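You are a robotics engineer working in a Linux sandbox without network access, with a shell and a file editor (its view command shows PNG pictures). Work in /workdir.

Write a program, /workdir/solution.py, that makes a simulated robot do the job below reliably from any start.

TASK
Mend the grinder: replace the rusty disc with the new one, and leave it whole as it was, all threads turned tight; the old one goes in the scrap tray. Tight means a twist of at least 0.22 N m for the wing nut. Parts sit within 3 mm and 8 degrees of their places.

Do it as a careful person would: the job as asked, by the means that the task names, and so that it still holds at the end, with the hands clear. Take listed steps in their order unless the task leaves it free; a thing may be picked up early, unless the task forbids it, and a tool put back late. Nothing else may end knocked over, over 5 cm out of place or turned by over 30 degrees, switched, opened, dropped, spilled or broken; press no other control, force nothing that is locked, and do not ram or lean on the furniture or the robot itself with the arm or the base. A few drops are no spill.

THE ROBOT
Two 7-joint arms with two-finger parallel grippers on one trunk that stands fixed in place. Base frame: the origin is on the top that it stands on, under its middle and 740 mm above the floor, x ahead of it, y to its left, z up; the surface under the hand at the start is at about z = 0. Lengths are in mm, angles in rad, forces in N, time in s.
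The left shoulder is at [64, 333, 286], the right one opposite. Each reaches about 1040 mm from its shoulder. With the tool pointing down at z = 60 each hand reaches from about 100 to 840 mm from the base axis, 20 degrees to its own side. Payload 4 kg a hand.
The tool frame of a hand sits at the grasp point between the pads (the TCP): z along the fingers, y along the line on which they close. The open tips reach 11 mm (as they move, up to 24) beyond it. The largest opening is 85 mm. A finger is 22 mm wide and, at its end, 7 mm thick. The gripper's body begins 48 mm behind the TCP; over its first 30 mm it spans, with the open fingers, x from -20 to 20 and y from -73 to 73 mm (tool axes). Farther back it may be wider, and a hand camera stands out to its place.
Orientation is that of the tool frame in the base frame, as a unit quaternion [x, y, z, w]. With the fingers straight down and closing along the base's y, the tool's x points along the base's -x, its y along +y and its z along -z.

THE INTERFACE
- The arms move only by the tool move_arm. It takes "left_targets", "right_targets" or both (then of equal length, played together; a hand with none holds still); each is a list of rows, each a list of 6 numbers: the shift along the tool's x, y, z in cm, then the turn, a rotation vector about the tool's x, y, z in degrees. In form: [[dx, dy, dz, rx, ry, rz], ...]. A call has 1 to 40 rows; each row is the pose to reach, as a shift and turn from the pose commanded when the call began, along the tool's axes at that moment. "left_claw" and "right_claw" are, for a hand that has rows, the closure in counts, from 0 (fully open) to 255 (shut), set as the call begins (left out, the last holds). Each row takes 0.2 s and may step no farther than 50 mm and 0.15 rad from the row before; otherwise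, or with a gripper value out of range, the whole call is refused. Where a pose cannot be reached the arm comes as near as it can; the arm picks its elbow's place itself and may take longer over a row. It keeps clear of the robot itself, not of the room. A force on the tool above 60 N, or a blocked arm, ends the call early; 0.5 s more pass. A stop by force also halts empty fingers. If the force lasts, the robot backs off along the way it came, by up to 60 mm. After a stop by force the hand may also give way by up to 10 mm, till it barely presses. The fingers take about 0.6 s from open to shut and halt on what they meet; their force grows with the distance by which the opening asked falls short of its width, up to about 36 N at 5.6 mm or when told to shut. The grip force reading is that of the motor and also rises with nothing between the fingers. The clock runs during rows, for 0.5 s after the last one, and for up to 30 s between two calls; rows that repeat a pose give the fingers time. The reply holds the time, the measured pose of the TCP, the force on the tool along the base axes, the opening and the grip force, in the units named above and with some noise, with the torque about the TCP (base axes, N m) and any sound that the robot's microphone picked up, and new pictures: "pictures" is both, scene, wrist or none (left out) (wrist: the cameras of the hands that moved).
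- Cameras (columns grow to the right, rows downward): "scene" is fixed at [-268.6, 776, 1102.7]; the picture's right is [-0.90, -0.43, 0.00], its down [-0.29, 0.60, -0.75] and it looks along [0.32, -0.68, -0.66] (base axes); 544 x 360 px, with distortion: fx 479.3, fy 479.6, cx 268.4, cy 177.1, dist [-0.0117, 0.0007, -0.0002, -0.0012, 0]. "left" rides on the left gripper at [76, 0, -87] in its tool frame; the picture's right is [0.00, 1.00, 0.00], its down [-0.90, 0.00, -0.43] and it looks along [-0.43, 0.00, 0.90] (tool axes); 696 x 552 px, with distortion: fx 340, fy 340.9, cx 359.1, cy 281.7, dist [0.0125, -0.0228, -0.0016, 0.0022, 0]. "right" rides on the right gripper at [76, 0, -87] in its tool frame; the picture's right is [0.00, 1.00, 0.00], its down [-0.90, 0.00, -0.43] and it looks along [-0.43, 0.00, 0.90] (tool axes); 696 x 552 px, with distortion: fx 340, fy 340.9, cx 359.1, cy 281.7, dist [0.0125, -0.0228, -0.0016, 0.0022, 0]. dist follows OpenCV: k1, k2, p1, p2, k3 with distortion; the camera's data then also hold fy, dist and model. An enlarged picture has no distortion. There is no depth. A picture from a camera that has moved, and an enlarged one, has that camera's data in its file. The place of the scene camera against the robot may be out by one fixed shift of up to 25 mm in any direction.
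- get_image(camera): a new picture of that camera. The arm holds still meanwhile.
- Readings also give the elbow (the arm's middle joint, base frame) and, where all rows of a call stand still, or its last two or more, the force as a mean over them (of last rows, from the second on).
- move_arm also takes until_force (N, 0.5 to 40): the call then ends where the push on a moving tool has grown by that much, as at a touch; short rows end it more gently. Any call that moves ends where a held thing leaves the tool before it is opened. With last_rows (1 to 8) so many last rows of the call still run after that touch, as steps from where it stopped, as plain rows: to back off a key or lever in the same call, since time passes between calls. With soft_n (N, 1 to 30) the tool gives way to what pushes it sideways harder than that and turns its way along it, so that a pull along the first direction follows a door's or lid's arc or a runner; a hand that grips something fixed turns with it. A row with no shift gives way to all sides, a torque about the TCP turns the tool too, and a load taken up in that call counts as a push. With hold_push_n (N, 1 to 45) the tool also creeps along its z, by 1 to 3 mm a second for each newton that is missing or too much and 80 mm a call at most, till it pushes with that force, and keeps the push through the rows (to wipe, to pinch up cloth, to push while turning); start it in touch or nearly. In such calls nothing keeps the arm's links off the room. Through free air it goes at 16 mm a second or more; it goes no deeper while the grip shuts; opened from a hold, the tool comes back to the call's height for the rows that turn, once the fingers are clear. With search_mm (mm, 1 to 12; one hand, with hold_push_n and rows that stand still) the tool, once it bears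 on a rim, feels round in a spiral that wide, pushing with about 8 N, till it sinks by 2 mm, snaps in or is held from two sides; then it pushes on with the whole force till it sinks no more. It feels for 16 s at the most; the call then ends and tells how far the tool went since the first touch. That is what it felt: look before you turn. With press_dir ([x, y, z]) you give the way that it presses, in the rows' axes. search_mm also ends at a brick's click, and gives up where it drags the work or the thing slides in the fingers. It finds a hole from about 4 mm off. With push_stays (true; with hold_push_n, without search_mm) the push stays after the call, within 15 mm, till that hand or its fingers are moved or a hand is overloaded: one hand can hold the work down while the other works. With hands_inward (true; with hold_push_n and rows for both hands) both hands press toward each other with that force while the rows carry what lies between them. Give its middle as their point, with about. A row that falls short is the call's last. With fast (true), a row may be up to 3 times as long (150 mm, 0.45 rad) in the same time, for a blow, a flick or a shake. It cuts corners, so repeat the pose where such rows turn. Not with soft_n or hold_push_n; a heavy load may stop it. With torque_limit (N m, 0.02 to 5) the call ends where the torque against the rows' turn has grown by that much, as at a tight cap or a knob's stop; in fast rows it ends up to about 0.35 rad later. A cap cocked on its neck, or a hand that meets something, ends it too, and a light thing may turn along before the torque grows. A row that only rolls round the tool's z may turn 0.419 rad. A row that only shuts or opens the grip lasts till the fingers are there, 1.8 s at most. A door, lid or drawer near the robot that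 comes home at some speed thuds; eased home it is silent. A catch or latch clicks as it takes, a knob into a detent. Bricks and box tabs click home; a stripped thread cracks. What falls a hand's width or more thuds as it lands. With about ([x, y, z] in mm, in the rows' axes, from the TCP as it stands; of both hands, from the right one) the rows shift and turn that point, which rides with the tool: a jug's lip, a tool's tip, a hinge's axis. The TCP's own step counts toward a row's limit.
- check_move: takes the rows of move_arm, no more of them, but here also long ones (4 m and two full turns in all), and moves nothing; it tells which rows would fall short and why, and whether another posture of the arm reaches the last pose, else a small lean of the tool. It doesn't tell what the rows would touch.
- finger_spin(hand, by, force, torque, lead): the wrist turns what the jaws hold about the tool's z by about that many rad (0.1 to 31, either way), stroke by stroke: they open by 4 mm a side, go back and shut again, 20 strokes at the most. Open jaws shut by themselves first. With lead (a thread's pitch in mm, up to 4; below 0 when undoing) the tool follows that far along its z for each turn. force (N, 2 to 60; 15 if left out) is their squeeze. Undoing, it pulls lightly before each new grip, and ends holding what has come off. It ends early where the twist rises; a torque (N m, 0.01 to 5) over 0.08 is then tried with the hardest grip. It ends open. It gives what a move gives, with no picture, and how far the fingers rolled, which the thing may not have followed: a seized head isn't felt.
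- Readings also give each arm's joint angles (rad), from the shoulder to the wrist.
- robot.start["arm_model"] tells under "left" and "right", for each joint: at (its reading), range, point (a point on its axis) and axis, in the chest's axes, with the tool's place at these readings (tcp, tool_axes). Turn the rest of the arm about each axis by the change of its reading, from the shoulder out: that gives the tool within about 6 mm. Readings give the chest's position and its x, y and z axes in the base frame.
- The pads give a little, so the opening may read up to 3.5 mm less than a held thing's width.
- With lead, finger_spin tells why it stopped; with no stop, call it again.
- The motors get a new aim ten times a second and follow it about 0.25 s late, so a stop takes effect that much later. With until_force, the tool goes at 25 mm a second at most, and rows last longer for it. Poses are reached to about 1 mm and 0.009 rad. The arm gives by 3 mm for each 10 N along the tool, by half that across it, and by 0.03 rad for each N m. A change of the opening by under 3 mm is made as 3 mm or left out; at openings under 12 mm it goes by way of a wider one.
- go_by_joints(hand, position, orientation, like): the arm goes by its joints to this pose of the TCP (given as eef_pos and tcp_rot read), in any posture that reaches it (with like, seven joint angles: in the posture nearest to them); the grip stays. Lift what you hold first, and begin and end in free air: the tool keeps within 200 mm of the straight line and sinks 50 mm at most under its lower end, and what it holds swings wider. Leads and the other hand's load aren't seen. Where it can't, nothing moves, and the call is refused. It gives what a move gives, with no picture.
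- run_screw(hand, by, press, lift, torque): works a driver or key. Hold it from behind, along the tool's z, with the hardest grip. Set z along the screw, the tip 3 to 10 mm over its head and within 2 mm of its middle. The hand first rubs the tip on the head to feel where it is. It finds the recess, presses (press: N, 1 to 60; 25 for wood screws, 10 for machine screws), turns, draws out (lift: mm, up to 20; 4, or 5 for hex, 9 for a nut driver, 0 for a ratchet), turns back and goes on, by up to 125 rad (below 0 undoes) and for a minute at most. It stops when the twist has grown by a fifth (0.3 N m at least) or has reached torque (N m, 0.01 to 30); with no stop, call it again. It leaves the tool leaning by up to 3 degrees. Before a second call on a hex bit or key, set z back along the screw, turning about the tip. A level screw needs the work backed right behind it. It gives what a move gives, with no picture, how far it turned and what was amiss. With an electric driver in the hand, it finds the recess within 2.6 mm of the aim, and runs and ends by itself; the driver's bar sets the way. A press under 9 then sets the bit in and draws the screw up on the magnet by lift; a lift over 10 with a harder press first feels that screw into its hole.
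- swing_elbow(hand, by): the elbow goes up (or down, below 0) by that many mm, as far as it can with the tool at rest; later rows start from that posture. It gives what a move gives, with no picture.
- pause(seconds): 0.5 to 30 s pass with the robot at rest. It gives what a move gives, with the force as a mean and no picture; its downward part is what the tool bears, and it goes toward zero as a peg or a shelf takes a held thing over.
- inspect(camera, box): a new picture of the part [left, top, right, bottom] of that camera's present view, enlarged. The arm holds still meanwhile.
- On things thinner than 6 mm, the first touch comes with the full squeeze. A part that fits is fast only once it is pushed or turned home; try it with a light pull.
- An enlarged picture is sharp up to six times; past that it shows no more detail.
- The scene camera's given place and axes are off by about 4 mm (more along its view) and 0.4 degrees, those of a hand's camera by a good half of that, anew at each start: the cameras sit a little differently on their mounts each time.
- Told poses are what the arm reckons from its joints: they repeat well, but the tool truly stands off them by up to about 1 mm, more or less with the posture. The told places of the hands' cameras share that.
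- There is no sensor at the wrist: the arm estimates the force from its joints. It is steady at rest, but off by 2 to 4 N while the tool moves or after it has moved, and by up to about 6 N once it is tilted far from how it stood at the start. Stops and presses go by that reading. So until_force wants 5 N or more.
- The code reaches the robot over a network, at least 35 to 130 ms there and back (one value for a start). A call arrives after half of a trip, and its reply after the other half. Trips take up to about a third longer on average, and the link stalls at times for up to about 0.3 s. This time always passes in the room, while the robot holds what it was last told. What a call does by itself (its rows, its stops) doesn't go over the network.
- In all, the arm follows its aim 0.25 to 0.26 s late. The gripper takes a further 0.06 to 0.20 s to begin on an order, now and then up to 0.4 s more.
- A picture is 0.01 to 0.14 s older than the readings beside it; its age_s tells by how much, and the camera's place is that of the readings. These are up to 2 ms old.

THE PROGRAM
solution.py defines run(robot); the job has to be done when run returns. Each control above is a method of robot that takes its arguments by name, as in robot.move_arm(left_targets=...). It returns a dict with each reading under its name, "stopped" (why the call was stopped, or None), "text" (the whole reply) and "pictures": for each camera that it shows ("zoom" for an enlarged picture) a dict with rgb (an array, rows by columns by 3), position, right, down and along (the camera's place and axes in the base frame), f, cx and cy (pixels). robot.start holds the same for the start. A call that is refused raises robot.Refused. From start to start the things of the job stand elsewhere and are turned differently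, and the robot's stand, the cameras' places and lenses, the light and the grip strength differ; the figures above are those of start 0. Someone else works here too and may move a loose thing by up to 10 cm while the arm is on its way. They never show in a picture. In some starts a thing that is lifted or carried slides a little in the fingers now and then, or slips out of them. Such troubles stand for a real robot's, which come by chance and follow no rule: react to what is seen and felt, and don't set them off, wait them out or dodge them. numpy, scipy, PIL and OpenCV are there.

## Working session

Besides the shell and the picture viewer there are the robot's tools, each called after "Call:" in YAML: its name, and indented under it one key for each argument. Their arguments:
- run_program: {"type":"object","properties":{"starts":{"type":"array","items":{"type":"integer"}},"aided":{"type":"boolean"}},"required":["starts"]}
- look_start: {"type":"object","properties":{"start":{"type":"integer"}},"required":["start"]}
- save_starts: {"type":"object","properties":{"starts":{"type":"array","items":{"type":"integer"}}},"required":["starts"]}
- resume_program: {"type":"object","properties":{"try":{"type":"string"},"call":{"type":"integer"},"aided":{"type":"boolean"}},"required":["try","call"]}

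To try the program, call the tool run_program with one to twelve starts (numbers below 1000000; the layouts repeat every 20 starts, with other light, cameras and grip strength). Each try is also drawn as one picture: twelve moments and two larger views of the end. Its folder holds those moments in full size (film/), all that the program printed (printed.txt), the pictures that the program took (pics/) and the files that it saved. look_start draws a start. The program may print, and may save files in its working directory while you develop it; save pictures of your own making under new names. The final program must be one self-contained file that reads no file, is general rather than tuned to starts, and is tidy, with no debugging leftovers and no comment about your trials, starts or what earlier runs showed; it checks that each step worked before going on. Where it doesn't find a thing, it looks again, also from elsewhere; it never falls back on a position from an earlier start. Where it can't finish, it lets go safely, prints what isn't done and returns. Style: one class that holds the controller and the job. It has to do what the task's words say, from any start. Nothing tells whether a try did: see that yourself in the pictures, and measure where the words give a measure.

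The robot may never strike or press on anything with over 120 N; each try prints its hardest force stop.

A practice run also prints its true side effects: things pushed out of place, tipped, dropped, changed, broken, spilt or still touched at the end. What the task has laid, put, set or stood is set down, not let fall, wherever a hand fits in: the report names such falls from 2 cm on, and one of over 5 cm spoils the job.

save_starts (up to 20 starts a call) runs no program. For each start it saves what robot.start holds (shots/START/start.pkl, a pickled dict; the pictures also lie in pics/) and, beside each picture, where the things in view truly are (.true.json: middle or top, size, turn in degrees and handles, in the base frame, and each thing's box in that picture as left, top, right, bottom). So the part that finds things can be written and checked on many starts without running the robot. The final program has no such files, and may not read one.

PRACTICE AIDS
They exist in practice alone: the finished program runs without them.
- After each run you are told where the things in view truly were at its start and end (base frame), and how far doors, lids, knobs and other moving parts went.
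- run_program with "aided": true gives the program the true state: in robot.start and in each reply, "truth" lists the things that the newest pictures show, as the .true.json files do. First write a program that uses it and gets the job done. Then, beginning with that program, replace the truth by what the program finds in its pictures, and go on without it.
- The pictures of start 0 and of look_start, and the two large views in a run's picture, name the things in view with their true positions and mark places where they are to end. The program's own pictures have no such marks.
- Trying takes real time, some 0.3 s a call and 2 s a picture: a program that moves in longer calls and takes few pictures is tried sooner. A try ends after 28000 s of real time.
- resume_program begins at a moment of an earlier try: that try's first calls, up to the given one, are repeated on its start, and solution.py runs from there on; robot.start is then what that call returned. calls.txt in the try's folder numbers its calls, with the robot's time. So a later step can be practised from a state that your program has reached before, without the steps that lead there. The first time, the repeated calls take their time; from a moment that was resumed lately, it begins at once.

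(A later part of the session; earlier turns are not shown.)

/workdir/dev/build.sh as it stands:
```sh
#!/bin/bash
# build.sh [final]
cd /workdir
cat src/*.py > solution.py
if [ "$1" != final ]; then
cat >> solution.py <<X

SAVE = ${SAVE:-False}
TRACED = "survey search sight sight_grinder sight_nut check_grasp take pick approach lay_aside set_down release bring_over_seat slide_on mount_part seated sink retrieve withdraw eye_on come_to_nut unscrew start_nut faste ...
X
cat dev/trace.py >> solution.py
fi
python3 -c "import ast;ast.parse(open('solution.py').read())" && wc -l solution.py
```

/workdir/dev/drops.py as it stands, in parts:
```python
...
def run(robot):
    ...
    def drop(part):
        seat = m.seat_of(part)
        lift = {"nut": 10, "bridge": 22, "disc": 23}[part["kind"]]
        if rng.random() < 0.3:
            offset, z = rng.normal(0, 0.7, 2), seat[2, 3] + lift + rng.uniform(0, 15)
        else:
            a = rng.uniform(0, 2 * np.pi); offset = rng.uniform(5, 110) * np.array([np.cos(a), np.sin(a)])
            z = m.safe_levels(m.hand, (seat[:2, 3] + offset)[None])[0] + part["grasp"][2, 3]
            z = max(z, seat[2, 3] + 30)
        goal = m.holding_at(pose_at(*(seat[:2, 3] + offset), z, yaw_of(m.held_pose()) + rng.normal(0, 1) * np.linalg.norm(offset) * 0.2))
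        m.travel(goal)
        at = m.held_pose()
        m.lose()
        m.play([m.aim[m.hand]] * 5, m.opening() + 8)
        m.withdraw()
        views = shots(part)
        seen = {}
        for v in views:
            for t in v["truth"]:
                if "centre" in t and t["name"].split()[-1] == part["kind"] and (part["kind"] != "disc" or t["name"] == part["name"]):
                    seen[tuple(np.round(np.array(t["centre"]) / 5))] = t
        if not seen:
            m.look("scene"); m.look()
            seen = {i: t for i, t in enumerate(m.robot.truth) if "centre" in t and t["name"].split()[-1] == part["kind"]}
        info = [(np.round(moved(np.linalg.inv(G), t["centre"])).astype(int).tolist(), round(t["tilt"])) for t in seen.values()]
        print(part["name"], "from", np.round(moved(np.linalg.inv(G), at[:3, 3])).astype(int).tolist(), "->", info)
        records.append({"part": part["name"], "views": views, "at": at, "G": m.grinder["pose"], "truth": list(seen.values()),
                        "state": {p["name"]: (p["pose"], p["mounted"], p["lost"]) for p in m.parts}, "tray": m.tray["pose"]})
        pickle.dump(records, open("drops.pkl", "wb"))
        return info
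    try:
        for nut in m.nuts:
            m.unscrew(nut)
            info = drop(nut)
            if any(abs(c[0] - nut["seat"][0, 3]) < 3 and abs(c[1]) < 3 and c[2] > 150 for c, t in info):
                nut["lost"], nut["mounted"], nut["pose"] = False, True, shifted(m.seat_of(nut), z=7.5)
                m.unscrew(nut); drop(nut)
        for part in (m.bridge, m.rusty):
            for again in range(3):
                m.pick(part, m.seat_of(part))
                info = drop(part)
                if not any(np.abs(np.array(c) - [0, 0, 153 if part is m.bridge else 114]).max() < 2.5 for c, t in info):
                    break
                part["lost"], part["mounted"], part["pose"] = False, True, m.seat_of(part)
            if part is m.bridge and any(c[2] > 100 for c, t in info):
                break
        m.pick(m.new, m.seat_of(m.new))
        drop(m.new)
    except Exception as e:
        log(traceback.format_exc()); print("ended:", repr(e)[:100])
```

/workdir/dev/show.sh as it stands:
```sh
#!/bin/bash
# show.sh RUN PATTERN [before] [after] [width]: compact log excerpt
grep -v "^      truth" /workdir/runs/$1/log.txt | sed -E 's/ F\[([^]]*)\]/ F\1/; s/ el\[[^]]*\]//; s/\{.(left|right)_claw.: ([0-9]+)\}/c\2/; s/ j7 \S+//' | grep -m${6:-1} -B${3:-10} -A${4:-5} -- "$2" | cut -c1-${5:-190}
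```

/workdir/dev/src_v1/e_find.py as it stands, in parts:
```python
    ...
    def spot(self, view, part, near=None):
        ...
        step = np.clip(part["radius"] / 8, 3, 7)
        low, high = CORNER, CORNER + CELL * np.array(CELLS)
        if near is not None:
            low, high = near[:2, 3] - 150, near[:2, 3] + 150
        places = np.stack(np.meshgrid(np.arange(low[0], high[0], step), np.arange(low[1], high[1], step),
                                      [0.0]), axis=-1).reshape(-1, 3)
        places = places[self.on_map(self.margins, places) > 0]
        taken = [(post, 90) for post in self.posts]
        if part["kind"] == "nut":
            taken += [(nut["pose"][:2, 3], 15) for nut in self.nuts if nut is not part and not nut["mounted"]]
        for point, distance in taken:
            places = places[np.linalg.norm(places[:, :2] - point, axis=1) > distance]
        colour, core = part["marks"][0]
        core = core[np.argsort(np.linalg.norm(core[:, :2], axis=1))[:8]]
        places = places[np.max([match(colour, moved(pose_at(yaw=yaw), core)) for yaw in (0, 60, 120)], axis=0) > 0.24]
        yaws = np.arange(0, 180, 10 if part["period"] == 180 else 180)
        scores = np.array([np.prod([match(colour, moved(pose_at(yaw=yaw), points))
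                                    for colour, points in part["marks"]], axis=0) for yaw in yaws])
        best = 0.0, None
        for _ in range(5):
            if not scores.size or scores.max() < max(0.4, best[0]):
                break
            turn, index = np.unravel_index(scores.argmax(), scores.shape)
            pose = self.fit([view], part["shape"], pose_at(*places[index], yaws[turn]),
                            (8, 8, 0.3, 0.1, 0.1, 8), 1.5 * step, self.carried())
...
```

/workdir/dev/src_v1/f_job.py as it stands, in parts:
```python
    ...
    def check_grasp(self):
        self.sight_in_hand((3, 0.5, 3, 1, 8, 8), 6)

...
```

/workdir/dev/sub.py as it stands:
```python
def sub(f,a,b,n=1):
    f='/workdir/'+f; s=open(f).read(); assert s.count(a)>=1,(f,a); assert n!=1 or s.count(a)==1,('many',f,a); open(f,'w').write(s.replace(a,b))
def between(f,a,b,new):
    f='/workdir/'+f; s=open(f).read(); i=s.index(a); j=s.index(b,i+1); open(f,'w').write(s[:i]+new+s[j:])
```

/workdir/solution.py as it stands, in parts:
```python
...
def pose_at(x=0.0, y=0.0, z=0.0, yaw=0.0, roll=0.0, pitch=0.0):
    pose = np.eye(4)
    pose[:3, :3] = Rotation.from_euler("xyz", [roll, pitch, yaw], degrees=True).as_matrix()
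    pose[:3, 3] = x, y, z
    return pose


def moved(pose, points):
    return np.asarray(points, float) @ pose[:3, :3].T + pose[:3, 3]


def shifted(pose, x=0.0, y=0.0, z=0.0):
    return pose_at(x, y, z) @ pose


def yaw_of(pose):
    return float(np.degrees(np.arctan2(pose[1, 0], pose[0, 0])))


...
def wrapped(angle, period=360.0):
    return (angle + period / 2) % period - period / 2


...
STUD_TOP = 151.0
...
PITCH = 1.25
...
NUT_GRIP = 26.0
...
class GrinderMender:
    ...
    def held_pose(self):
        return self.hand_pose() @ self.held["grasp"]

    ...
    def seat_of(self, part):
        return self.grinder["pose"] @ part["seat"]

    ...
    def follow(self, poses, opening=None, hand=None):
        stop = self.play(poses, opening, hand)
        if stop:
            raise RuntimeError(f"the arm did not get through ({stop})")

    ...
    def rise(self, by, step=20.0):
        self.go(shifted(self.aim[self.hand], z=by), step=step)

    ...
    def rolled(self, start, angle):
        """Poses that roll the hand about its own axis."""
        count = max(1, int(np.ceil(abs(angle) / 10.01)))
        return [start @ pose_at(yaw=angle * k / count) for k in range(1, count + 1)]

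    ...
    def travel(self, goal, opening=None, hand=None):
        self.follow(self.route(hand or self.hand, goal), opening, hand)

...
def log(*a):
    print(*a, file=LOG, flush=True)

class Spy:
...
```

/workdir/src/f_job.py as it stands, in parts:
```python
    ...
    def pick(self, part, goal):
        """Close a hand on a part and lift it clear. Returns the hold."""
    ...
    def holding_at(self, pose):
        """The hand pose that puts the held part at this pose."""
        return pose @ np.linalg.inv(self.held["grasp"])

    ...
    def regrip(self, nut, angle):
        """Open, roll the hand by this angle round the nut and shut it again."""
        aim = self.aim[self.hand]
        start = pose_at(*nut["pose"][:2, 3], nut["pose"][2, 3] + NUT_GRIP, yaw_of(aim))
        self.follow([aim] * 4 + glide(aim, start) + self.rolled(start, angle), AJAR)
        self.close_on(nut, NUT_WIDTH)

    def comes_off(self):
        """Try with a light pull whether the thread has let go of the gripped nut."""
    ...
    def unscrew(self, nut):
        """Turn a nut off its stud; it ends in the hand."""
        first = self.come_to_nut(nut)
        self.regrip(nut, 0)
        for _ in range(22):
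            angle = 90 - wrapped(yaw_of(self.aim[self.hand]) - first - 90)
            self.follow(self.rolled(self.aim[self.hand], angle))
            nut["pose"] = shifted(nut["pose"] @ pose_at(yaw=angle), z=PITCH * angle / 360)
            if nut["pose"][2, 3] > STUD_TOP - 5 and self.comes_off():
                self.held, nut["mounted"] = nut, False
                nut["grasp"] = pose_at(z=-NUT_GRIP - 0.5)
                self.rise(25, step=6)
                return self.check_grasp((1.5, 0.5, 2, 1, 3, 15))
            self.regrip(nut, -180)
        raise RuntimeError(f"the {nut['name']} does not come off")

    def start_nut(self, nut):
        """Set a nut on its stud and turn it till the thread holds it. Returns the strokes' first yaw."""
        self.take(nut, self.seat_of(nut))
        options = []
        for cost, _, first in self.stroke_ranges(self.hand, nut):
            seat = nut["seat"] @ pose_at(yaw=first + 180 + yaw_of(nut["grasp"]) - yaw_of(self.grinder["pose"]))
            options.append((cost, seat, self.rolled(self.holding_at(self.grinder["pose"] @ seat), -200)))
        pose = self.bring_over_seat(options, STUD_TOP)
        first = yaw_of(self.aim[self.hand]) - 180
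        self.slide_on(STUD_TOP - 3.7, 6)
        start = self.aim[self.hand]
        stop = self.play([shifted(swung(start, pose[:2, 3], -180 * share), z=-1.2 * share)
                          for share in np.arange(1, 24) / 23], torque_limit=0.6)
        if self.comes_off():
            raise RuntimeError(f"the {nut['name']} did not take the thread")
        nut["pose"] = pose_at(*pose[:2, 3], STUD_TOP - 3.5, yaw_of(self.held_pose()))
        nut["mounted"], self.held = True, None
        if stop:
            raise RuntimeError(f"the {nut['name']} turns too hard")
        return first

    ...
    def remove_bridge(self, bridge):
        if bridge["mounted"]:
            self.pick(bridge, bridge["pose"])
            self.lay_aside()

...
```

View /workdir/dev/t.png

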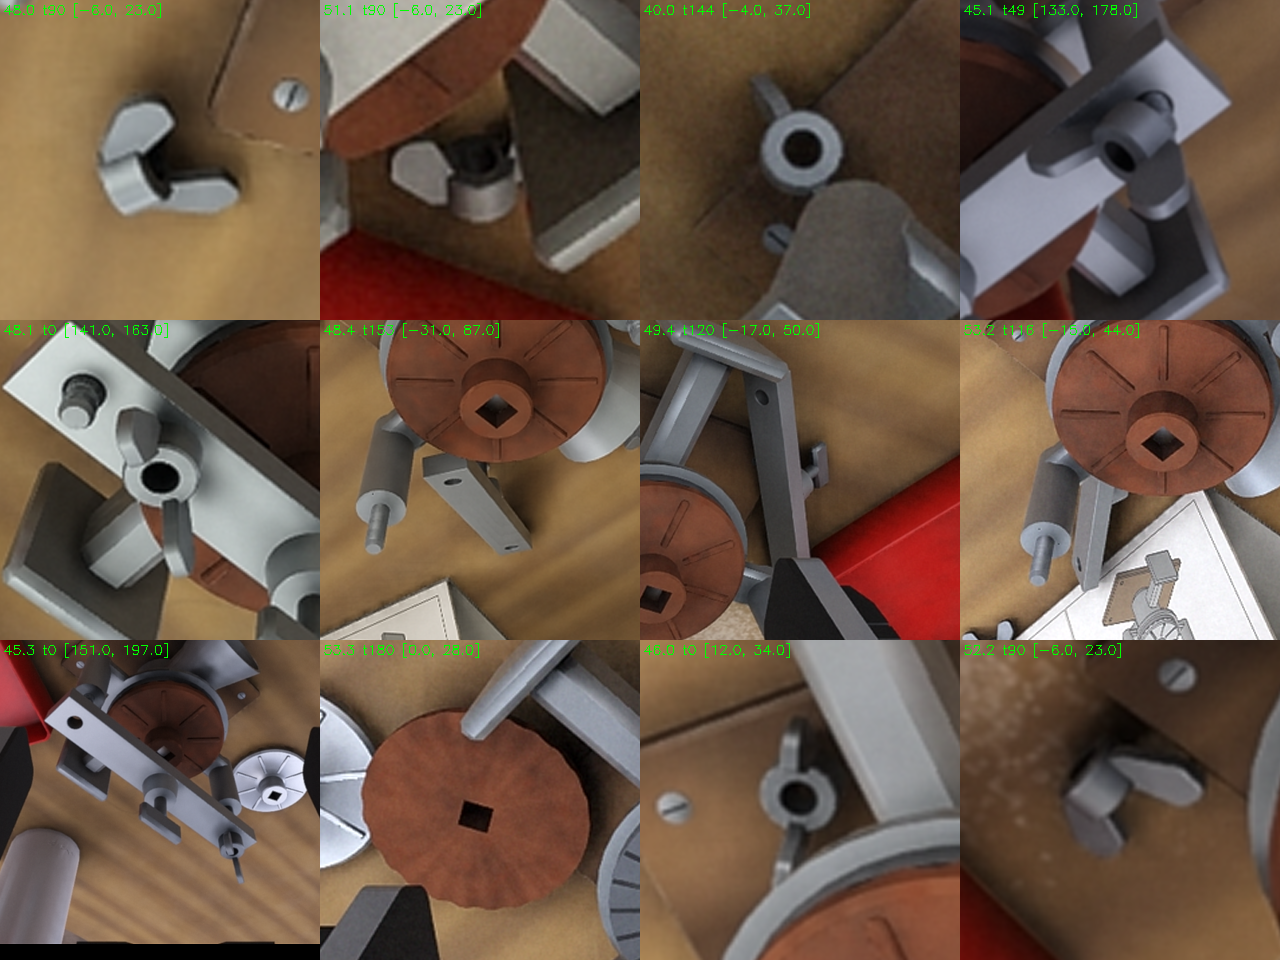

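```bash
cd /workdir
sed -n 112,120p runs/015_start43/calls.txt | cut -c1-150; dev/build.sh; cat >> solution.py <<'EOF'

def run(robot):
    spy = Spy(robot)
    def hand():
        return "left" if spy.start["left_eef_pos"][2] < 250 else "right"
    h = hand(); ims = []
    for k in range(8):
        ims.append(spy.inspect(camera=h, box=[260, 270, 460, 430])["pictures"]["zoom"]["rgb"][::2, ::2, ::-1])
        log([(t["centre"], t["yaw"], t["tilt"]) for t in spy.truth if t["name"] == "wing nut"])
        spy.move_arm(**{h + "_targets": [[0, 0, 0, 0, 0, -7], [0, 0, 0, 0, 0, -14]]})
    cv2.imwrite("sheet.png", np.vstack([np.hstack(ims[:4]), np.hstack(ims[4:])]))
EOF
```

```text
112 217.7 s inspect
113 218.7 s move_arm
114 222.9 s move_arm
115 224.7 s move_arm
116 225.8 s move_arm
117 228.6 s move_arm
118 229.6 s move_arm
119 230.5 s move_arm
1747 solution.py
```

Call:
resume_program:
  try: "015_start43"
  call: 116
  aided: true

```text
start 43: the program ran to its end; ended at 234 s after 16 calls; force stops 0; side effects: mill nut1 is still touched; picture: runs/016_start43/film.png
truly, at the start (base frame, mm): new disc middle [180.0, 195.0, 14.0], turned 142.0 degrees; pressure bridge middle [361.0, 276.0, 153.0], turned -135.0 degrees; wing nut middle [412.0, 327.0, 152.0], turned -135.0 degrees; wing nut middle [310.0, 225.0, 152.0], turned -135.0 degrees; rusty disc middle [361.0, 276.0, 114.0], turned -135.0 degrees; scrap tray top [531.0, 448.0, 4.0], turned -114.0 degrees; leaflet middle [237.0, -75.0, 133.0], turned -143.0 degrees; scrap tray middle [531.0, 448.0, 20.0], turned -114.0 degrees
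truly, at the end (base frame, mm): new disc middle [180.0, 195.0, 14.0], turned 142.0 degrees; pressure bridge middle [361.0, 276.0, 153.0], turned -135.0 degrees; wing nut middle [412.0, 327.0, 152.0], turned -135.0 degrees; wing nut middle [310.0, 225.0, 159.0], turned -23.0 degrees; rusty disc middle [361.0, 276.0, 114.0], turned -135.0 degrees; scrap tray top [531.0, 448.0, 4.0], turned -114.0 degrees; leaflet middle [237.0, -75.0, 133.0], turned -143.0 degrees; scrap tray middle [531.0, 448.0, 20.0], turned -114.0 degrees
```

```bash
cd /workdir && cut -c1-170 runs/016_start43/log.txt; dev/show.sh 015_start43 "#116 t" 16 0 150 | head -12; dev/show.sh 015_start45 "^unscrew" 0 22 150 2 | tail -9;
```

```text
[([412.0, 327.0, 152.0], -135.0, 0), ([310.0, 225.0, 159.0], -116.0, 0)]
   #2 t226.9 r 2  (309.8 225.3 174.3 | r0.1 p0.1 y-102.1) F[-1.5, 0.5, 1.5] Tz-0.21 o16.8 j7 0.30 el[168, -42, 573] 
[([412.0, 327.0, 152.0], -135.0, 0), ([310.0, 225.0, 159.0], -113.0, 0)]
   #4 t228.0 r 2  (309.8 225.3 174.3 | r0.1 p0.1 y-88.4) F[-1.1, 0.0, 0.0] Tz-0.52 o16.0 j7 0.51 el[175, -45, 574] 
[([412.0, 327.0, 152.0], -135.0, 0), ([310.0, 225.0, 159.0], -113.0, 0)]
   #6 t229.0 r 2  (309.9 225.3 174.1 | r0.1 p0.2 y-76.8) F[-1.5, 0.6, -0.3] Tz-1.72 o20.1 j7 0.70 el[178, -47, 574] 
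[([412.0, 327.0, 152.0], -135.0, 0), ([310.0, 225.0, 159.0], -113.0, 0)]
   #8 t230.1 r 2  (309.9 225.2 173.7 | r0.1 p0.3 y-64.2) F[-1.5, 1.7, -0.1] Tz-2.81 o28.7 j7 0.90 el[186, -50, 574] 
[([412.0, 327.0, 152.0], -135.0, 0), ([310.0, 225.0, 159.0], -113.0, 0)]
   #10 t231.1 r 2  (307.2 227.5 176.4 | r0.4 p0.3 y-46.7) F[-1.4, 1.7, 1.6] Tz0.02 o16.0 j7 1.17 el[193, -55, 575] 
[([412.0, 327.0, 152.0], -135.0, 0), ([310.0, 224.0, 159.0], -66.0, 0)]
   #12 t232.2 r 2  (306.7 227.0 176.4 | r0.2 p0.1 y-31.4) F[-3.5, 0.4, 2.2] Tz-0.11 o16.0 j7 1.40 el[201, -57, 574] 
[([412.0, 327.0, 152.0], -135.0, 0), ([310.0, 225.0, 159.0], -51.0, 0)]
   #14 t233.2 r 2  (306.5 226.3 176.7 | r0.1 p0.2 y-17.2) F[-4.4, -1.3, 1.2] Tz-0.11 o16.0 j7 1.64 el[206, -59, 573] 
[([412.0, 327.0, 152.0], -135.0, 0), ([310.0, 225.0, 159.0], -37.0, 0)]
   #16 t234.3 r 2  (306.2 225.5 176.7 | r-0.0 p0.2 y-3.2) F[-4.7, -2.6, 0.7] Tz-0.16 o16.0 j7 1.85 el[213, -62, 572] 
   #105 check right_targets 33 right hand would fall short: row 28, 29, 30, 31, 32, 33 (row 28: joint 7 at its end (1 is at the shoulder); short by 0.
   #106 check right_targets 34 right hand would fall short: row 34 (row 34: joint 7 at its end (1 is at the shoulder); short by 0.0 mm and 0.925 rad; 
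   #107 check right_targets 33 right hand would fall short: row 26, 27, 28, 29, 30, 31 (row 26: joint 7 at its end (1 is at the shoulder); short by 0.
   #109 t215.5 r 10 c90 (308.6 224.1 259.5 | r-0.1 p0.0 y-135.3) F1.2, -0.8, -0.2 Tz-0.13 o55.3 
sight_nut t215.5 #109 first wing nut
sight_grinder t215.5 #109 (308.3 224.0 141.0 | r0.0 p0.0 y-135.1) 
      #110 support 0.94 at (360.8 275.9 -0.9 | r-0.0 p0.1 y-134.9)
      #110 support 0.95 at (309.8 224.7 147.6 | r0.2 p0.1 y-115.4)
   #111 t217.6 r 6 c90 (309.8 224.8 209.0 | r-0.0 p0.2 y-115.4) F-0.6, -0.5, 0.7 Tz-0.14 o55.3 
sight_nut t217.6 #111 first wing nut
sight_grinder t217.6 #111 (310.0 224.9 141.0 | r0.0 p0.0 y-134.9) 
      #112 support 0.96 at (360.7 275.8 -1.2 | r-0.1 p0.0 y-134.9)
   #106 t228.3 r 6 c90 (360.0 -321.9 174.4 | r-0.2 p-0.1 y98.2) F1.4, -1.4, -1.1 Tz-0.08 o54.8 
   #107 t229.7 r 1 c255 (360.0 -321.9 174.4 | r-0.2 p-0.1 y98.2) F1.3, -1.3, -1.1 Tz-0.09 o16.8 
   #108 t233.9 r 18  (360.0 -319.0 174.2 | r0.0 p0.3 y-88.1) F-0.2, 1.8, 0.1 Tz-0.02 o16.1 
   #109 t234.9 r 2  (360.2 -321.1 177.5 | r0.1 p0.1 y-88.6) F0.1, -1.5, -1.0 Tz-0.09 o16.1 
   #110 t236.5 r 5  (359.9 -321.0 202.3 | r0.1 p0.1 y-88.9) F0.2, -1.2, -1.8 Tz-0.18 o16.1 
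check_grasp t236.5 #110 
      #111 support 0.55 at (-0.9 0.3 -28.4 | r0.7 p-1.3 y-15.3)
      #111 support 0.55 at (-0.0 0.7 -30.1 | r1.4 p0.3 y-15.1)
      #111 support 0.41 at (-2.2 0.4 -27.6 | r1.9 p2.0 y34.0)
```

View /workdir/runs/016_start43/sheet.png

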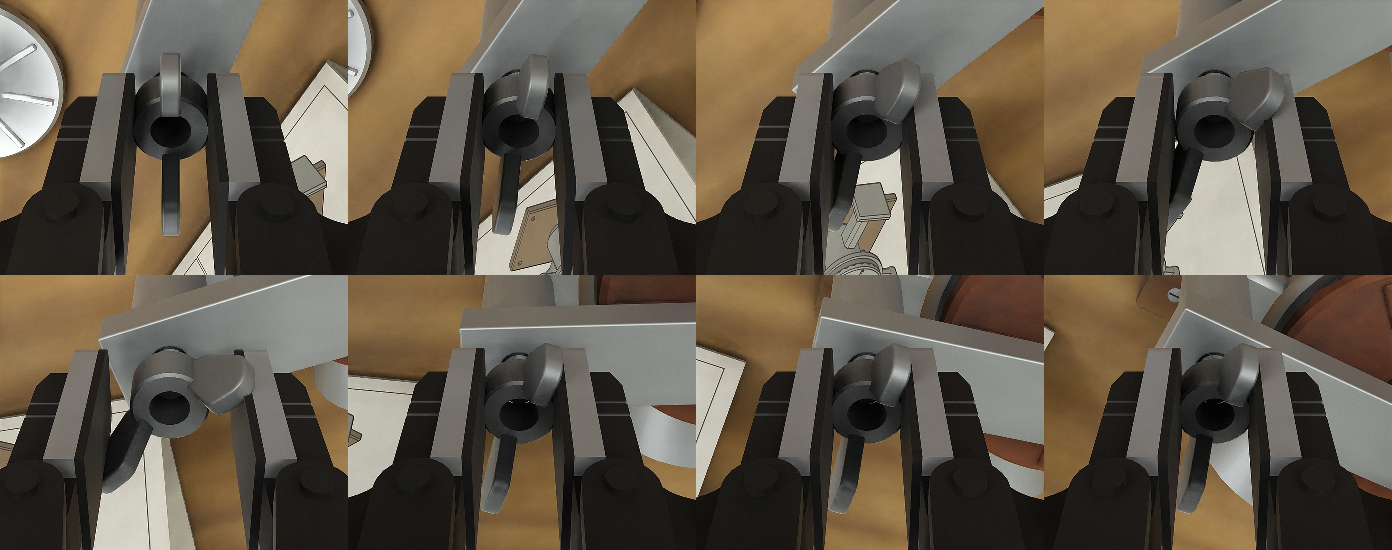

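```bash
cd /workdir && dev/build.sh; cat >> solution.py <<'EOF'

def run(robot):
    spy = Spy(robot); h = "right"
    def mv(rows, **k): spy.move_arm(**{h + "_targets": rows}, **k)
    def tr():
        spy.inspect(camera=h, box=[260, 270, 460, 430]); log([(t["centre"], t["yaw"], t["tilt"]) for t in spy.truth if t["name"] == "wing nut"][-1])
    def turn(a, **k):
        n = int(abs(a) // 10); mv([[0, 0, 0, 0, 0, -a * (i + 1) / n] for i in range(n)], **k); tr()
    def pull():
        mv([[0, 0, -.2, 0, 0, 0], [0, 0, -.35, 0, 0, 0]]); mv([[0, 0, .35, 0, 0, 0]])
    pull()
    turn(-60, torque_limit=0.6); pull()
    turn(110, torque_limit=0.8); pull()
    turn(60, torque_limit=0.8); pull()
EOF
```

```text
1747 solution.py
```

Call:
resume_program:
  try: "015_start43"
  call: 116
  aided: true

```text
start 43: the program ran to its end; ended at 240 s after 14 calls; force stops 0; side effects: mill nut1 is still touched; picture: runs/017_start43/film.png
truly, at the start (base frame, mm): new disc middle [180.0, 195.0, 14.0], turned 142.0 degrees; pressure bridge middle [361.0, 276.0, 153.0], turned -135.0 degrees; wing nut middle [412.0, 327.0, 152.0], turned -135.0 degrees; wing nut middle [310.0, 225.0, 152.0], turned -135.0 degrees; rusty disc middle [361.0, 276.0, 114.0], turned -135.0 degrees; scrap tray top [531.0, 448.0, 4.0], turned -114.0 degrees; leaflet middle [237.0, -75.0, 133.0], turned -143.0 degrees; scrap tray middle [531.0, 448.0, 20.0], turned -114.0 degrees
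truly, at the end (base frame, mm): new disc middle [180.0, 195.0, 14.0], turned 142.0 degrees; pressure bridge middle [361.0, 276.0, 153.0], turned -135.0 degrees; wing nut middle [412.0, 327.0, 152.0], turned -135.0 degrees; wing nut middle [310.0, 225.0, 159.0], turned -1.0 degrees; rusty disc middle [361.0, 276.0, 114.0], turned -135.0 degrees; scrap tray top [531.0, 448.0, 4.0], turned -114.0 degrees; leaflet middle [237.0, -75.0, 133.0], turned -143.0 degrees; scrap tray middle [531.0, 448.0, 20.0], turned -114.0 degrees
```

```bash
cd /workdir && cut -c1-200 runs/017_start43/log.txt | sed 's/ j7.*el\[[^]]*\]//'
```

```text
   #1 t227.0 r 2  (310.1 225.0 178.5 | r0.1 p0.1 y-116.0) F[0.3, -0.5, -1.3] Tz-0.2 o16.8 
   #2 t227.8 r 1  (309.9 224.8 174.5 | r-0.1 p0.1 y-116.0) F[-0.2, -1.0, -0.3] Tz-0.16 o16.8 
   #3 t229.5 r 6 {'torque_limit': 0.6} (309.9 224.8 174.3 | r0.0 p0.1 y-175.8) F[-0.9, -0.4, -0.9] Tz-0.12 o16.8 
([310.0, 225.0, 159.0], -176.0, 0)
   #5 t230.6 r 2  (309.9 224.8 174.3 | r0.0 p0.0 y-175.8) F[0.1, 1.4, -9.7] Tz-0.12 o16.8 
   #6 t231.5 r 1  (309.9 224.8 174.3 | r0.0 p0.1 y-175.8) F[-1.3, -1.2, -4.1] Tz-0.13 o16.8 
   #7 t234.2 r 11 {'torque_limit': 0.8} (310.0 224.5 174.9 | r-0.1 p0.2 y-66.0) F[0.7, -0.2, -1.3] Tz-0.09 o16.8 
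([310.0, 224.0, 160.0], -66.0, 0)
   #9 t235.3 r 2  (310.1 224.8 178.1 | r-0.3 p0.2 y-66.1) F[1.0, -0.5, -0.6] Tz-0.19 o16.8 
   #10 t236.1 r 1  (310.2 224.9 174.4 | r-0.3 p0.2 y-66.1) F[0.1, -0.7, 0.1] Tz-0.07 o16.8 
   #11 t237.9 r 6 {'torque_limit': 0.8} (310.2 225.0 174.7 | r0.0 p0.0 y-6.0) F[0.7, -0.6, 0.1] Tz-0.09 o16.8 
([310.0, 225.0, 160.0], -1.0, 0)
   #13 t238.9 r 2  (310.3 224.7 178.0 | r0.0 p0.0 y-6.0) F[0.7, -1.1, -1.1] Tz-0.07 o16.8 
   #14 t239.7 r 1  (310.2 224.8 174.5 | r0.0 p0.0 y-6.0) F[0.6, -0.5, -1.2] Tz-0.09 o16.8 
```

```bash
cd /workdir/dev && python3 - <<'EOF'
from sub import *
between('src/f_job.py','        for _ in range(22):\n            angle = 90','    def start_nut','''        for stroke in range(23):
            if nut["pose"][2, 3] > STUD_TOP - 5 and self.comes_off():
                self.held, nut["mounted"] = nut, False
                nut["grasp"] = pose_at(z=-NUT_GRIP - 0.5)
                return self.rise(25, step=6)
            if stroke:
                self.regrip(nut, -180)
            angle = 90 - wrapped(yaw_of(self.aim[self.hand]) - first - 90)
            self.follow(self.rolled(self.aim[self.hand], angle))
            nut["pose"] = shifted(nut["pose"] @ pose_at(yaw=angle), z=PITCH * angle / 360)
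        raise RuntimeError(f"the {nut['name']} does not come off")

''')
s=open('drops.py').read()
a=s.index('        lift = {'); b=s.index('        m.travel(goal)')
s=s[:a]+'''        if part["kind"] == "nut":
            r, a = rng.uniform(22, 50), rng.uniform(0, 2 * np.pi)
            place, z, turn = moved(G, [r * np.cos(a), r * np.sin(a), 0])[:2], 182.0, rng.uniform(-50, 50)
            if abs(r * np.cos(a)) > 40: z = 165.0
        else:
            a = rng.uniform(0, 2 * np.pi); r = rng.uniform(4, 16 if part["kind"] == "bridge" else 35)
            place, z, turn = seat[:2, 3] + r * np.array([np.cos(a), np.sin(a)]), rng.uniform(156, 168), rng.normal(0, 7)
        goal = m.holding_at(pose_at(*place, z, yaw_of(m.held_pose()) + turn))
'''+s[b:]
s=s.replace('''        for part in (m.bridge, m.rusty):
''','''        for part in (m.bridge, m.rusty):
            if part is m.bridge and rng.random() < 0.5:
                m.remove_bridge(part); continue
''').replace('''        m.pick(m.new, m.seat_of(m.new))
''','''            if part is m.rusty and any(c[2] > 100 for c, t in info):
                return
        if m.rusty["mounted"]: return
        m.pick(m.new, m.seat_of(m.new))
''').replace("m.unscrew(nut)\n","m.unscrew(nut); m.check_grasp()\n")
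open('drops.py','w').write(s)
EOF
cd /workdir; dev/build.sh; cat dev/drops.py >> solution.py; python3 -c "import ast;ast.parse(open('solution.py').read())"
```

```text
1747 solution.py
```

Call:
run_program:
  starts: [54,55,56,57,58,59,47,50,60,63,64,65]
  aided: true

```text
start 54: the program ran to its end; ended at 215 s after 118 calls; force stops 0; side effects: none; picture: runs/018_start54/film.png
truly, at the start (base frame, mm): new disc middle [241.0, 119.0, 14.0], turned -53.0 degrees; pressure bridge middle [310.0, 300.0, 153.0], turned -90.0 degrees; wing nut middle [310.0, 372.0, 152.0], turned -90.0 degrees; wing nut middle [310.0, 228.0, 152.0], turned -90.0 degrees; rusty disc middle [310.0, 300.0, 114.0], turned -90.0 degrees; scrap tray top [266.0, 528.0, 4.0], turned -89.0 degrees; leaflet middle [547.0, -92.0, 133.0], turned -76.0 degrees; scrap tray middle [266.0, 528.0, 20.0], turned -89.0 degrees
truly, at the end (base frame, mm): new disc middle [241.0, 119.0, 14.0], turned -53.0 degrees; pressure bridge middle [310.0, 300.0, 153.0], turned -90.0 degrees; wing nut middle [310.0, 372.0, 152.0], turned -90.0 degrees; wing nut middle [329.0, 314.0, 115.0], turned 115.0 degrees; rusty disc middle [310.0, 300.0, 114.0], turned -90.0 degrees; scrap tray top [266.0, 528.0, 4.0], turned -89.0 degrees
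first wing nut from [-14, 30, 182] -> [([-71, 0, 152], 0), ([-13, 19, 115], 120)]
ended: RuntimeError('neither hand can turn the second wing nut')

start 55: the program ran to its end; ended at 476 s after 244 calls; force stops 0; side effects: none; picture: runs/018_start55/film.png
truly, at the start (base frame, mm): new disc middle [389.0, -201.0, 14.0], turned 115.0 degrees; pressure bridge middle [290.0, -64.0, 153.0], turned -45.0 degrees; wing nut middle [239.0, -13.0, 152.0], turned -45.0 degrees; wing nut middle [341.0, -115.0, 152.0], turned -45.0 degrees; rusty disc middle [290.0, -64.0, 114.0], turned -45.0 degrees; scrap tray top [118.0, 140.0, 4.0], turned -53.0 degrees; leaflet middle [660.0, -77.0, 133.0], turned -62.0 degrees
truly, at the end (base frame, mm): new disc middle [389.0, -201.0, 14.0], turned 115.0 degrees; pressure bridge middle [155.0, -104.0, 30.0], turned 10.0 degrees; wing nut middle [509.0, -42.0, 8.0], turned 87.0 degrees; wing nut middle [307.0, -167.0, 9.0], turned 168.0 degrees; rusty disc middle [290.0, -64.0, 114.0], turned -45.0 degrees; scrap tray top [118.0, 140.0, 4.0], turned -53.0 degrees; scrap tray middle [118.0, 140.0, 20.0], turned -53.0 degrees; leaflet middle [660.0, -77.0, 133.0], turned -62.0 degrees
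first wing nut from [46, -2, 164] -> [([-72, -1, 152], 0), ([45, -2, 152], 0)]
second wing nut from [17, 41, 182] -> [([139, 171, 8], 90), ([45, -2, 152], 0)]
bridge from [-5, -2, 156] -> [([-62, -102, 75], 42)]
ended: RuntimeError('the rusty disc slipped out of the fingers')

start 56: the program ran to its end; ended at 515 s after 256 calls; force stops 0; side effects: none; picture: runs/018_start56/film.png
truly, at the start (base frame, mm): new disc middle [106.0, -157.0, 14.0], turned -12.0 degrees; pressure bridge middle [260.0, -50.0, 153.0], turned -90.0 degrees; wing nut middle [260.0, 22.0, 152.0], turned -90.0 degrees; wing nut middle [260.0, -122.0, 152.0], turned -90.0 degrees; rusty disc middle [260.0, -50.0, 114.0], turned -90.0 degrees; scrap tray top [129.0, 164.0, 4.0], turned -75.0 degrees; scrubbing brush middle [610.0, 253.0, 42.0], turned -84.0 degrees
truly, at the end (base frame, mm): new disc middle [106.0, -157.0, 14.0], turned -12.0 degrees; pressure bridge middle [440.0, -80.0, 23.0], turned -147.0 degrees; wing nut middle [263.0, -220.0, 7.0], turned 0.0 degrees; wing nut middle [214.0, -221.0, 7.0], turned 6.0 degrees; rusty disc middle [253.0, -28.0, 129.0], turned -93.0 degrees; scrap tray top [129.0, 164.0, 4.0], turned -75.0 degrees; scrap tray middle [129.0, 164.0, 20.0], turned -75.0 degrees
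first wing nut from [15, -27, 182] -> [([-73, 1, 152], 0), ([14, -27, 119], 0)]
second wing nut from [14, 37, 182] -> [([14, 36, 119], 0), ([14, -27, 119], 0)]
rusty disc from [-25, 3, 163] -> [([-23, -6, 129], 27)]

start 57: the program ran to its end; ended at 555 s after 299 calls; force stops 0; side effects: mill plate old was dropped, not set down; picture: runs/018_start57/film.png
truly, at the start (base frame, mm): new disc middle [483.0, -327.0, 14.0], turned 170.0 degrees; pressure bridge middle [361.0, -134.0, 153.0], turned -45.0 degrees; wing nut middle [310.0, -83.0, 152.0], turned -45.0 degrees; wing nut middle [412.0, -185.0, 152.0], turned -45.0 degrees; rusty disc middle [361.0, -134.0, 114.0], turned -45.0 degrees; scrap tray top [254.0, 86.0, 4.0], turned -48.0 degrees
truly, at the end (base frame, mm): 
first wing nut from [-23, 0, 182] -> [([-73, -1, 152], 0), ([-113, -86, 7], 120)]
second wing nut from [36, -7, 181] -> [([122, 35, 8], 90), ([-113, -86, 7], 120)]
rusty disc from [10, -6, 161] -> []
new disc from [-8, 10, 160] -> []

start 58: the program ran to its end; ended at 212 s after 120 calls; force stops 0; side effects: none; picture: runs/018_start58/film.png
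truly, at the start (base frame, mm): new disc middle [195.0, 101.0, 14.0], turned 117.0 degrees; pressure bridge middle [360.0, 250.0, 153.0], turned -90.0 degrees; wing nut middle [360.0, 322.0, 152.0], turned -90.0 degrees; wing nut middle [360.0, 178.0, 152.0], turned -90.0 degrees; rusty disc middle [360.0, 250.0, 114.0], turned -90.0 degrees; scrap tray top [298.0, 466.0, 4.0], turned -53.0 degrees; leaflet middle [617.0, -51.0, 133.0], turned -84.0 degrees
truly, at the end (base frame, mm): new disc middle [195.0, 101.0, 14.0], turned 117.0 degrees; pressure bridge middle [360.0, 250.0, 153.0], turned -90.0 degrees; wing nut middle [360.0, 322.0, 152.0], turned -90.0 degrees; wing nut middle [392.0, 257.0, 119.0], turned 84.0 degrees; rusty disc middle [360.0, 250.0, 114.0], turned -90.0 degrees; scrap tray top [298.0, 466.0, 4.0], turned -53.0 degrees
first wing nut from [-6, 31, 182] -> [([-71, -1, 152], 0), ([-6, 31, 119], 0)]
ended: RuntimeError('neither hand can turn the second wing nut')

start 59: the program ran to its end; ended at 545 s after 307 calls; force stops 0; side effects: mill plate old was dropped, not set down; picture: runs/018_start59/film.png
truly, at the start (base frame, mm): new disc middle [403.0, -212.0, 14.0], turned 163.0 degrees; pressure bridge middle [290.0, -64.0, 153.0], turned -45.0 degrees; wing nut middle [239.0, -13.0, 152.0], turned -45.0 degrees; wing nut middle [341.0, -115.0, 152.0], turned -45.0 degrees; rusty disc middle [290.0, -64.0, 114.0], turned -45.0 degrees; scrap tray top [182.0, 95.0, 4.0], turned -127.0 degrees; leaflet middle [605.0, -61.0, 133.0], turned -40.0 degrees
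truly, at the end (base frame, mm): 
first wing nut from [-45, 12, 165] -> []
second wing nut from [-19, 17, 181] -> []
rusty disc from [14, 17, 160] -> []
new disc from [3, -2, 161] -> []

start 47: the program ran to its end; ended at 606 s after 354 calls; force stops 0; side effects: mill plate old was dropped, not set down; picture: runs/018_start47/film.png
truly, at the start (base frame, mm): new disc middle [260.0, -316.0, 14.0], turned 72.0 degrees; pressure bridge middle [219.0, -64.0, 153.0], turned -45.0 degrees; wing nut middle [168.0, -13.0, 152.0], turned -45.0 degrees; wing nut middle [270.0, -115.0, 152.0], turned -45.0 degrees; rusty disc middle [219.0, -64.0, 114.0], turned -45.0 degrees; scrap tray top [93.0, 125.0, 4.0], turned -42.0 degrees; leaflet middle [592.0, -97.0, 133.0], turned -33.0 degrees
truly, at the end (base frame, mm): new disc middle [321.0, 4.0, 48.0], turned 80.0 degrees; pressure bridge middle [200.0, 76.0, 31.0], turned -105.0 degrees; wing nut middle [32.0, -66.0, 8.0], turned -9.0 degrees; wing nut middle [327.0, 337.0, 8.0], turned 84.0 degrees; rusty disc middle [289.0, 159.0, 14.0], turned -47.0 degrees; scrap tray top [89.0, 125.0, 4.0], turned -42.0 degrees
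first wing nut from [7, 24, 182] -> [([-72, -1, 152], 0), ([9, 23, 119], 0)]
second wing nut from [-8, -21, 182] -> [([-131, -134, 8], 90), ([9, 23, 119], 0)]
bridge from [2, 14, 159] -> [([-111, 86, 31], 9)]
rusty disc from [-6, 24, 160] -> [([-107, 207, 14], 180)]
new disc from [17, 26, 161] -> [([25, 119, 48], 59)]

start 50: the program ran to its end; ended at 492 s after 252 calls; force stops 0; side effects: none; picture: runs/018_start50/film.png
truly, at the start (base frame, mm): new disc middle [536.0, -207.0, 14.0], turned 148.0 degrees; pressure bridge middle [361.0, -134.0, 153.0], turned -45.0 degrees; wing nut middle [310.0, -83.0, 152.0], turned -45.0 degrees; wing nut middle [412.0, -185.0, 152.0], turned -45.0 degrees; rusty disc middle [361.0, -134.0, 114.0], turned -45.0 degrees; scrap tray top [194.0, 39.0, 4.0], turned -18.0 degrees
truly, at the end (base frame, mm): new disc middle [536.0, -207.0, 14.0], turned 148.0 degrees; pressure bridge middle [459.0, 100.0, 23.0], turned -75.0 degrees; wing nut middle [229.0, -116.0, 7.0], turned 100.0 degrees; wing nut middle [216.0, -157.0, 11.0], turned -75.0 degrees; rusty disc middle [378.0, -147.0, 129.0], turned -59.0 degrees; scrap tray top [194.0, 39.0, 4.0], turned -18.0 degrees; scrap tray middle [194.0, 39.0, 20.0], turned -18.0 degrees; leaflet middle [738.0, -102.0, 133.0], turned -41.0 degrees
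first wing nut from [-8, -28, 181] -> [([-72, 0, 152], 0), ([-86, -119, 11], 0)]
second wing nut from [-6, -47, 181] -> [([-106, -81, 7], 120), ([-86, -119, 11], 0)]
rusty disc from [6, -6, 168] -> [([21, 3, 129], 27)]

start 60: the program ran to its end; ended at 458 s after 216 calls; force stops 0; side effects: none; picture: runs/018_start60/film.png
truly, at the start (base frame, mm): new disc middle [250.0, 1.0, 14.0], turned 76.0 degrees; pressure bridge middle [276.0, -290.0, 153.0], turned 135.0 degrees; wing nut middle [327.0, -341.0, 152.0], turned 135.0 degrees; wing nut middle [225.0, -239.0, 152.0], turned 135.0 degrees; rusty disc middle [276.0, -290.0, 114.0], turned 135.0 degrees; scrap tray top [470.0, -458.0, 4.0], turned 121.0 degrees
truly, at the end (base frame, mm): new disc middle [250.0, 1.0, 14.0], turned 76.0 degrees; pressure bridge middle [270.0, -286.0, 174.0], turned 134.0 degrees; wing nut middle [188.0, -85.0, 7.0], turned 76.0 degrees; wing nut middle [412.0, -353.0, 11.0], turned -141.0 degrees; rusty disc middle [276.0, -290.0, 114.0], turned 135.0 degrees; scrap tray top [470.0, -458.0, 4.0], turned 121.0 degrees; scrap tray middle [470.0, -458.0, 20.0], turned 121.0 degrees
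first wing nut from [-44, -3, 165] -> [([-72, 1, 152], 0), ([-43, -9, 152], 0)]
second wing nut from [32, -30, 181] -> [([207, -82, 7], 120), ([-140, -50, 11], 0)]
bridge from [8, 2, 165] -> [([8, 3, 174], 0)]

start 63: the program ran to its end; ended at 386 s after 166 calls; force stops 0; side effects: none; picture: runs/018_start63/film.png
truly, at the start (base frame, mm): new disc middle [180.0, 195.0, 14.0], turned 142.0 degrees; pressure bridge middle [361.0, 276.0, 153.0], turned -135.0 degrees; wing nut middle [412.0, 327.0, 152.0], turned -135.0 degrees; wing nut middle [310.0, 225.0, 152.0], turned -135.0 degrees; rusty disc middle [361.0, 276.0, 114.0], turned -135.0 degrees; scrap tray top [531.0, 448.0, 4.0], turned -114.0 degrees; leaflet middle [237.0, -75.0, 133.0], turned -143.0 degrees; scrap tray middle [531.0, 448.0, 20.0], turned -114.0 degrees
truly, at the end (base frame, mm): new disc middle [180.0, 195.0, 14.0], turned 142.0 degrees; pressure bridge middle [361.0, 276.0, 153.0], turned -135.0 degrees; wing nut middle [362.0, 451.0, 7.0], turned 41.0 degrees; wing nut middle [309.0, 144.0, 7.0], turned -91.0 degrees; rusty disc middle [361.0, 276.0, 114.0], turned -135.0 degrees; scrap tray top [531.0, 448.0, 4.0], turned -114.0 degrees; leaflet middle [237.0, -75.0, 133.0], turned -143.0 degrees; scrap tray middle [531.0, 448.0, 20.0], turned -114.0 degrees
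first wing nut from [40, 20, 165] -> [([-72, 1, 152], 0), ([130, 57, 7], 120)]
ended: RuntimeError('the arm did not get through (stopped in row 7 (right hand): the arm was blocked (hand

start 64: the program ran to its end; ended at 456 s after 227 calls; force stops 0; side effects: none; picture: runs/018_start64/film.png
truly, at the start (base frame, mm): new disc middle [334.0, -234.0, 14.0], turned -76.0 degrees; pressure bridge middle [290.0, -64.0, 153.0], turned -45.0 degrees; wing nut middle [239.0, -13.0, 152.0], turned -45.0 degrees; wing nut middle [341.0, -115.0, 152.0], turned -45.0 degrees; rusty disc middle [290.0, -64.0, 114.0], turned -45.0 degrees; scrap tray top [143.0, 133.0, 4.0], turned -33.0 degrees
truly, at the end (base frame, mm): new disc middle [334.0, -234.0, 14.0], turned -76.0 degrees; pressure bridge middle [284.0, -60.0, 174.0], turned -42.0 degrees; wing nut middle [245.0, -33.0, 173.0], turned 28.0 degrees; wing nut middle [252.0, -78.0, 119.0], turned 88.0 degrees; rusty disc middle [290.0, -64.0, 114.0], turned -45.0 degrees; scrap tray top [143.0, 133.0, 4.0], turned -33.0 degrees
first wing nut from [-16, -36, 182] -> [([-72, 0, 152], 0), ([-17, -36, 119], 0)]
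second wing nut from [-40, -8, 182] -> [([-48, -5, 152], 0), ([-17, -36, 119], 0)]
bridge from [-7, -2, 157] -> [([-7, -1, 174], 0)]

start 65: the program ran to its end; ended at 540 s after 293 calls; force stops 0; side effects: mill plate old was dropped, not set down; picture: runs/018_start65/film.png
truly, at the start (base frame, mm): new disc middle [352.0, -439.0, 14.0], turned -156.0 degrees; pressure bridge middle [360.0, -250.0, 153.0], turned -90.0 degrees; wing nut middle [360.0, -178.0, 152.0], turned -90.0 degrees; wing nut middle [360.0, -322.0, 152.0], turned -90.0 degrees; rusty disc middle [360.0, -250.0, 114.0], turned -90.0 degrees; scrap tray top [218.0, -100.0, 4.0], turned -117.0 degrees; leaflet middle [638.0, -580.0, 133.0], turned -95.0 degrees
truly, at the end (base frame, mm): new disc middle [517.0, -146.0, 22.0], turned -96.0 degrees; pressure bridge middle [520.0, -250.0, 23.0], turned -72.0 degrees; wing nut middle [705.0, -320.0, 7.0], turned 13.0 degrees; wing nut middle [469.0, -103.0, 7.0], turned -7.0 degrees; rusty disc middle [481.0, -332.0, 14.0], turned -89.0 degrees; scrap tray top [218.0, -100.0, 4.0], turned -117.0 degrees
first wing nut from [-7, -22, 182] -> [([-71, 0, 152], 0), ([-8, -23, 119], 0)]
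second wing nut from [30, -7, 181] -> [([30, -7, 152], 0), ([-8, -23, 119], 0)]
bridge from [2, 7, 156] -> [([2, 158, 23], 0)]
rusty disc from [31, 12, 156] -> [([18, 111, 49], 70)]
new disc from [-19, 15, 162] -> [([-103, 157, 22], 9)]
```

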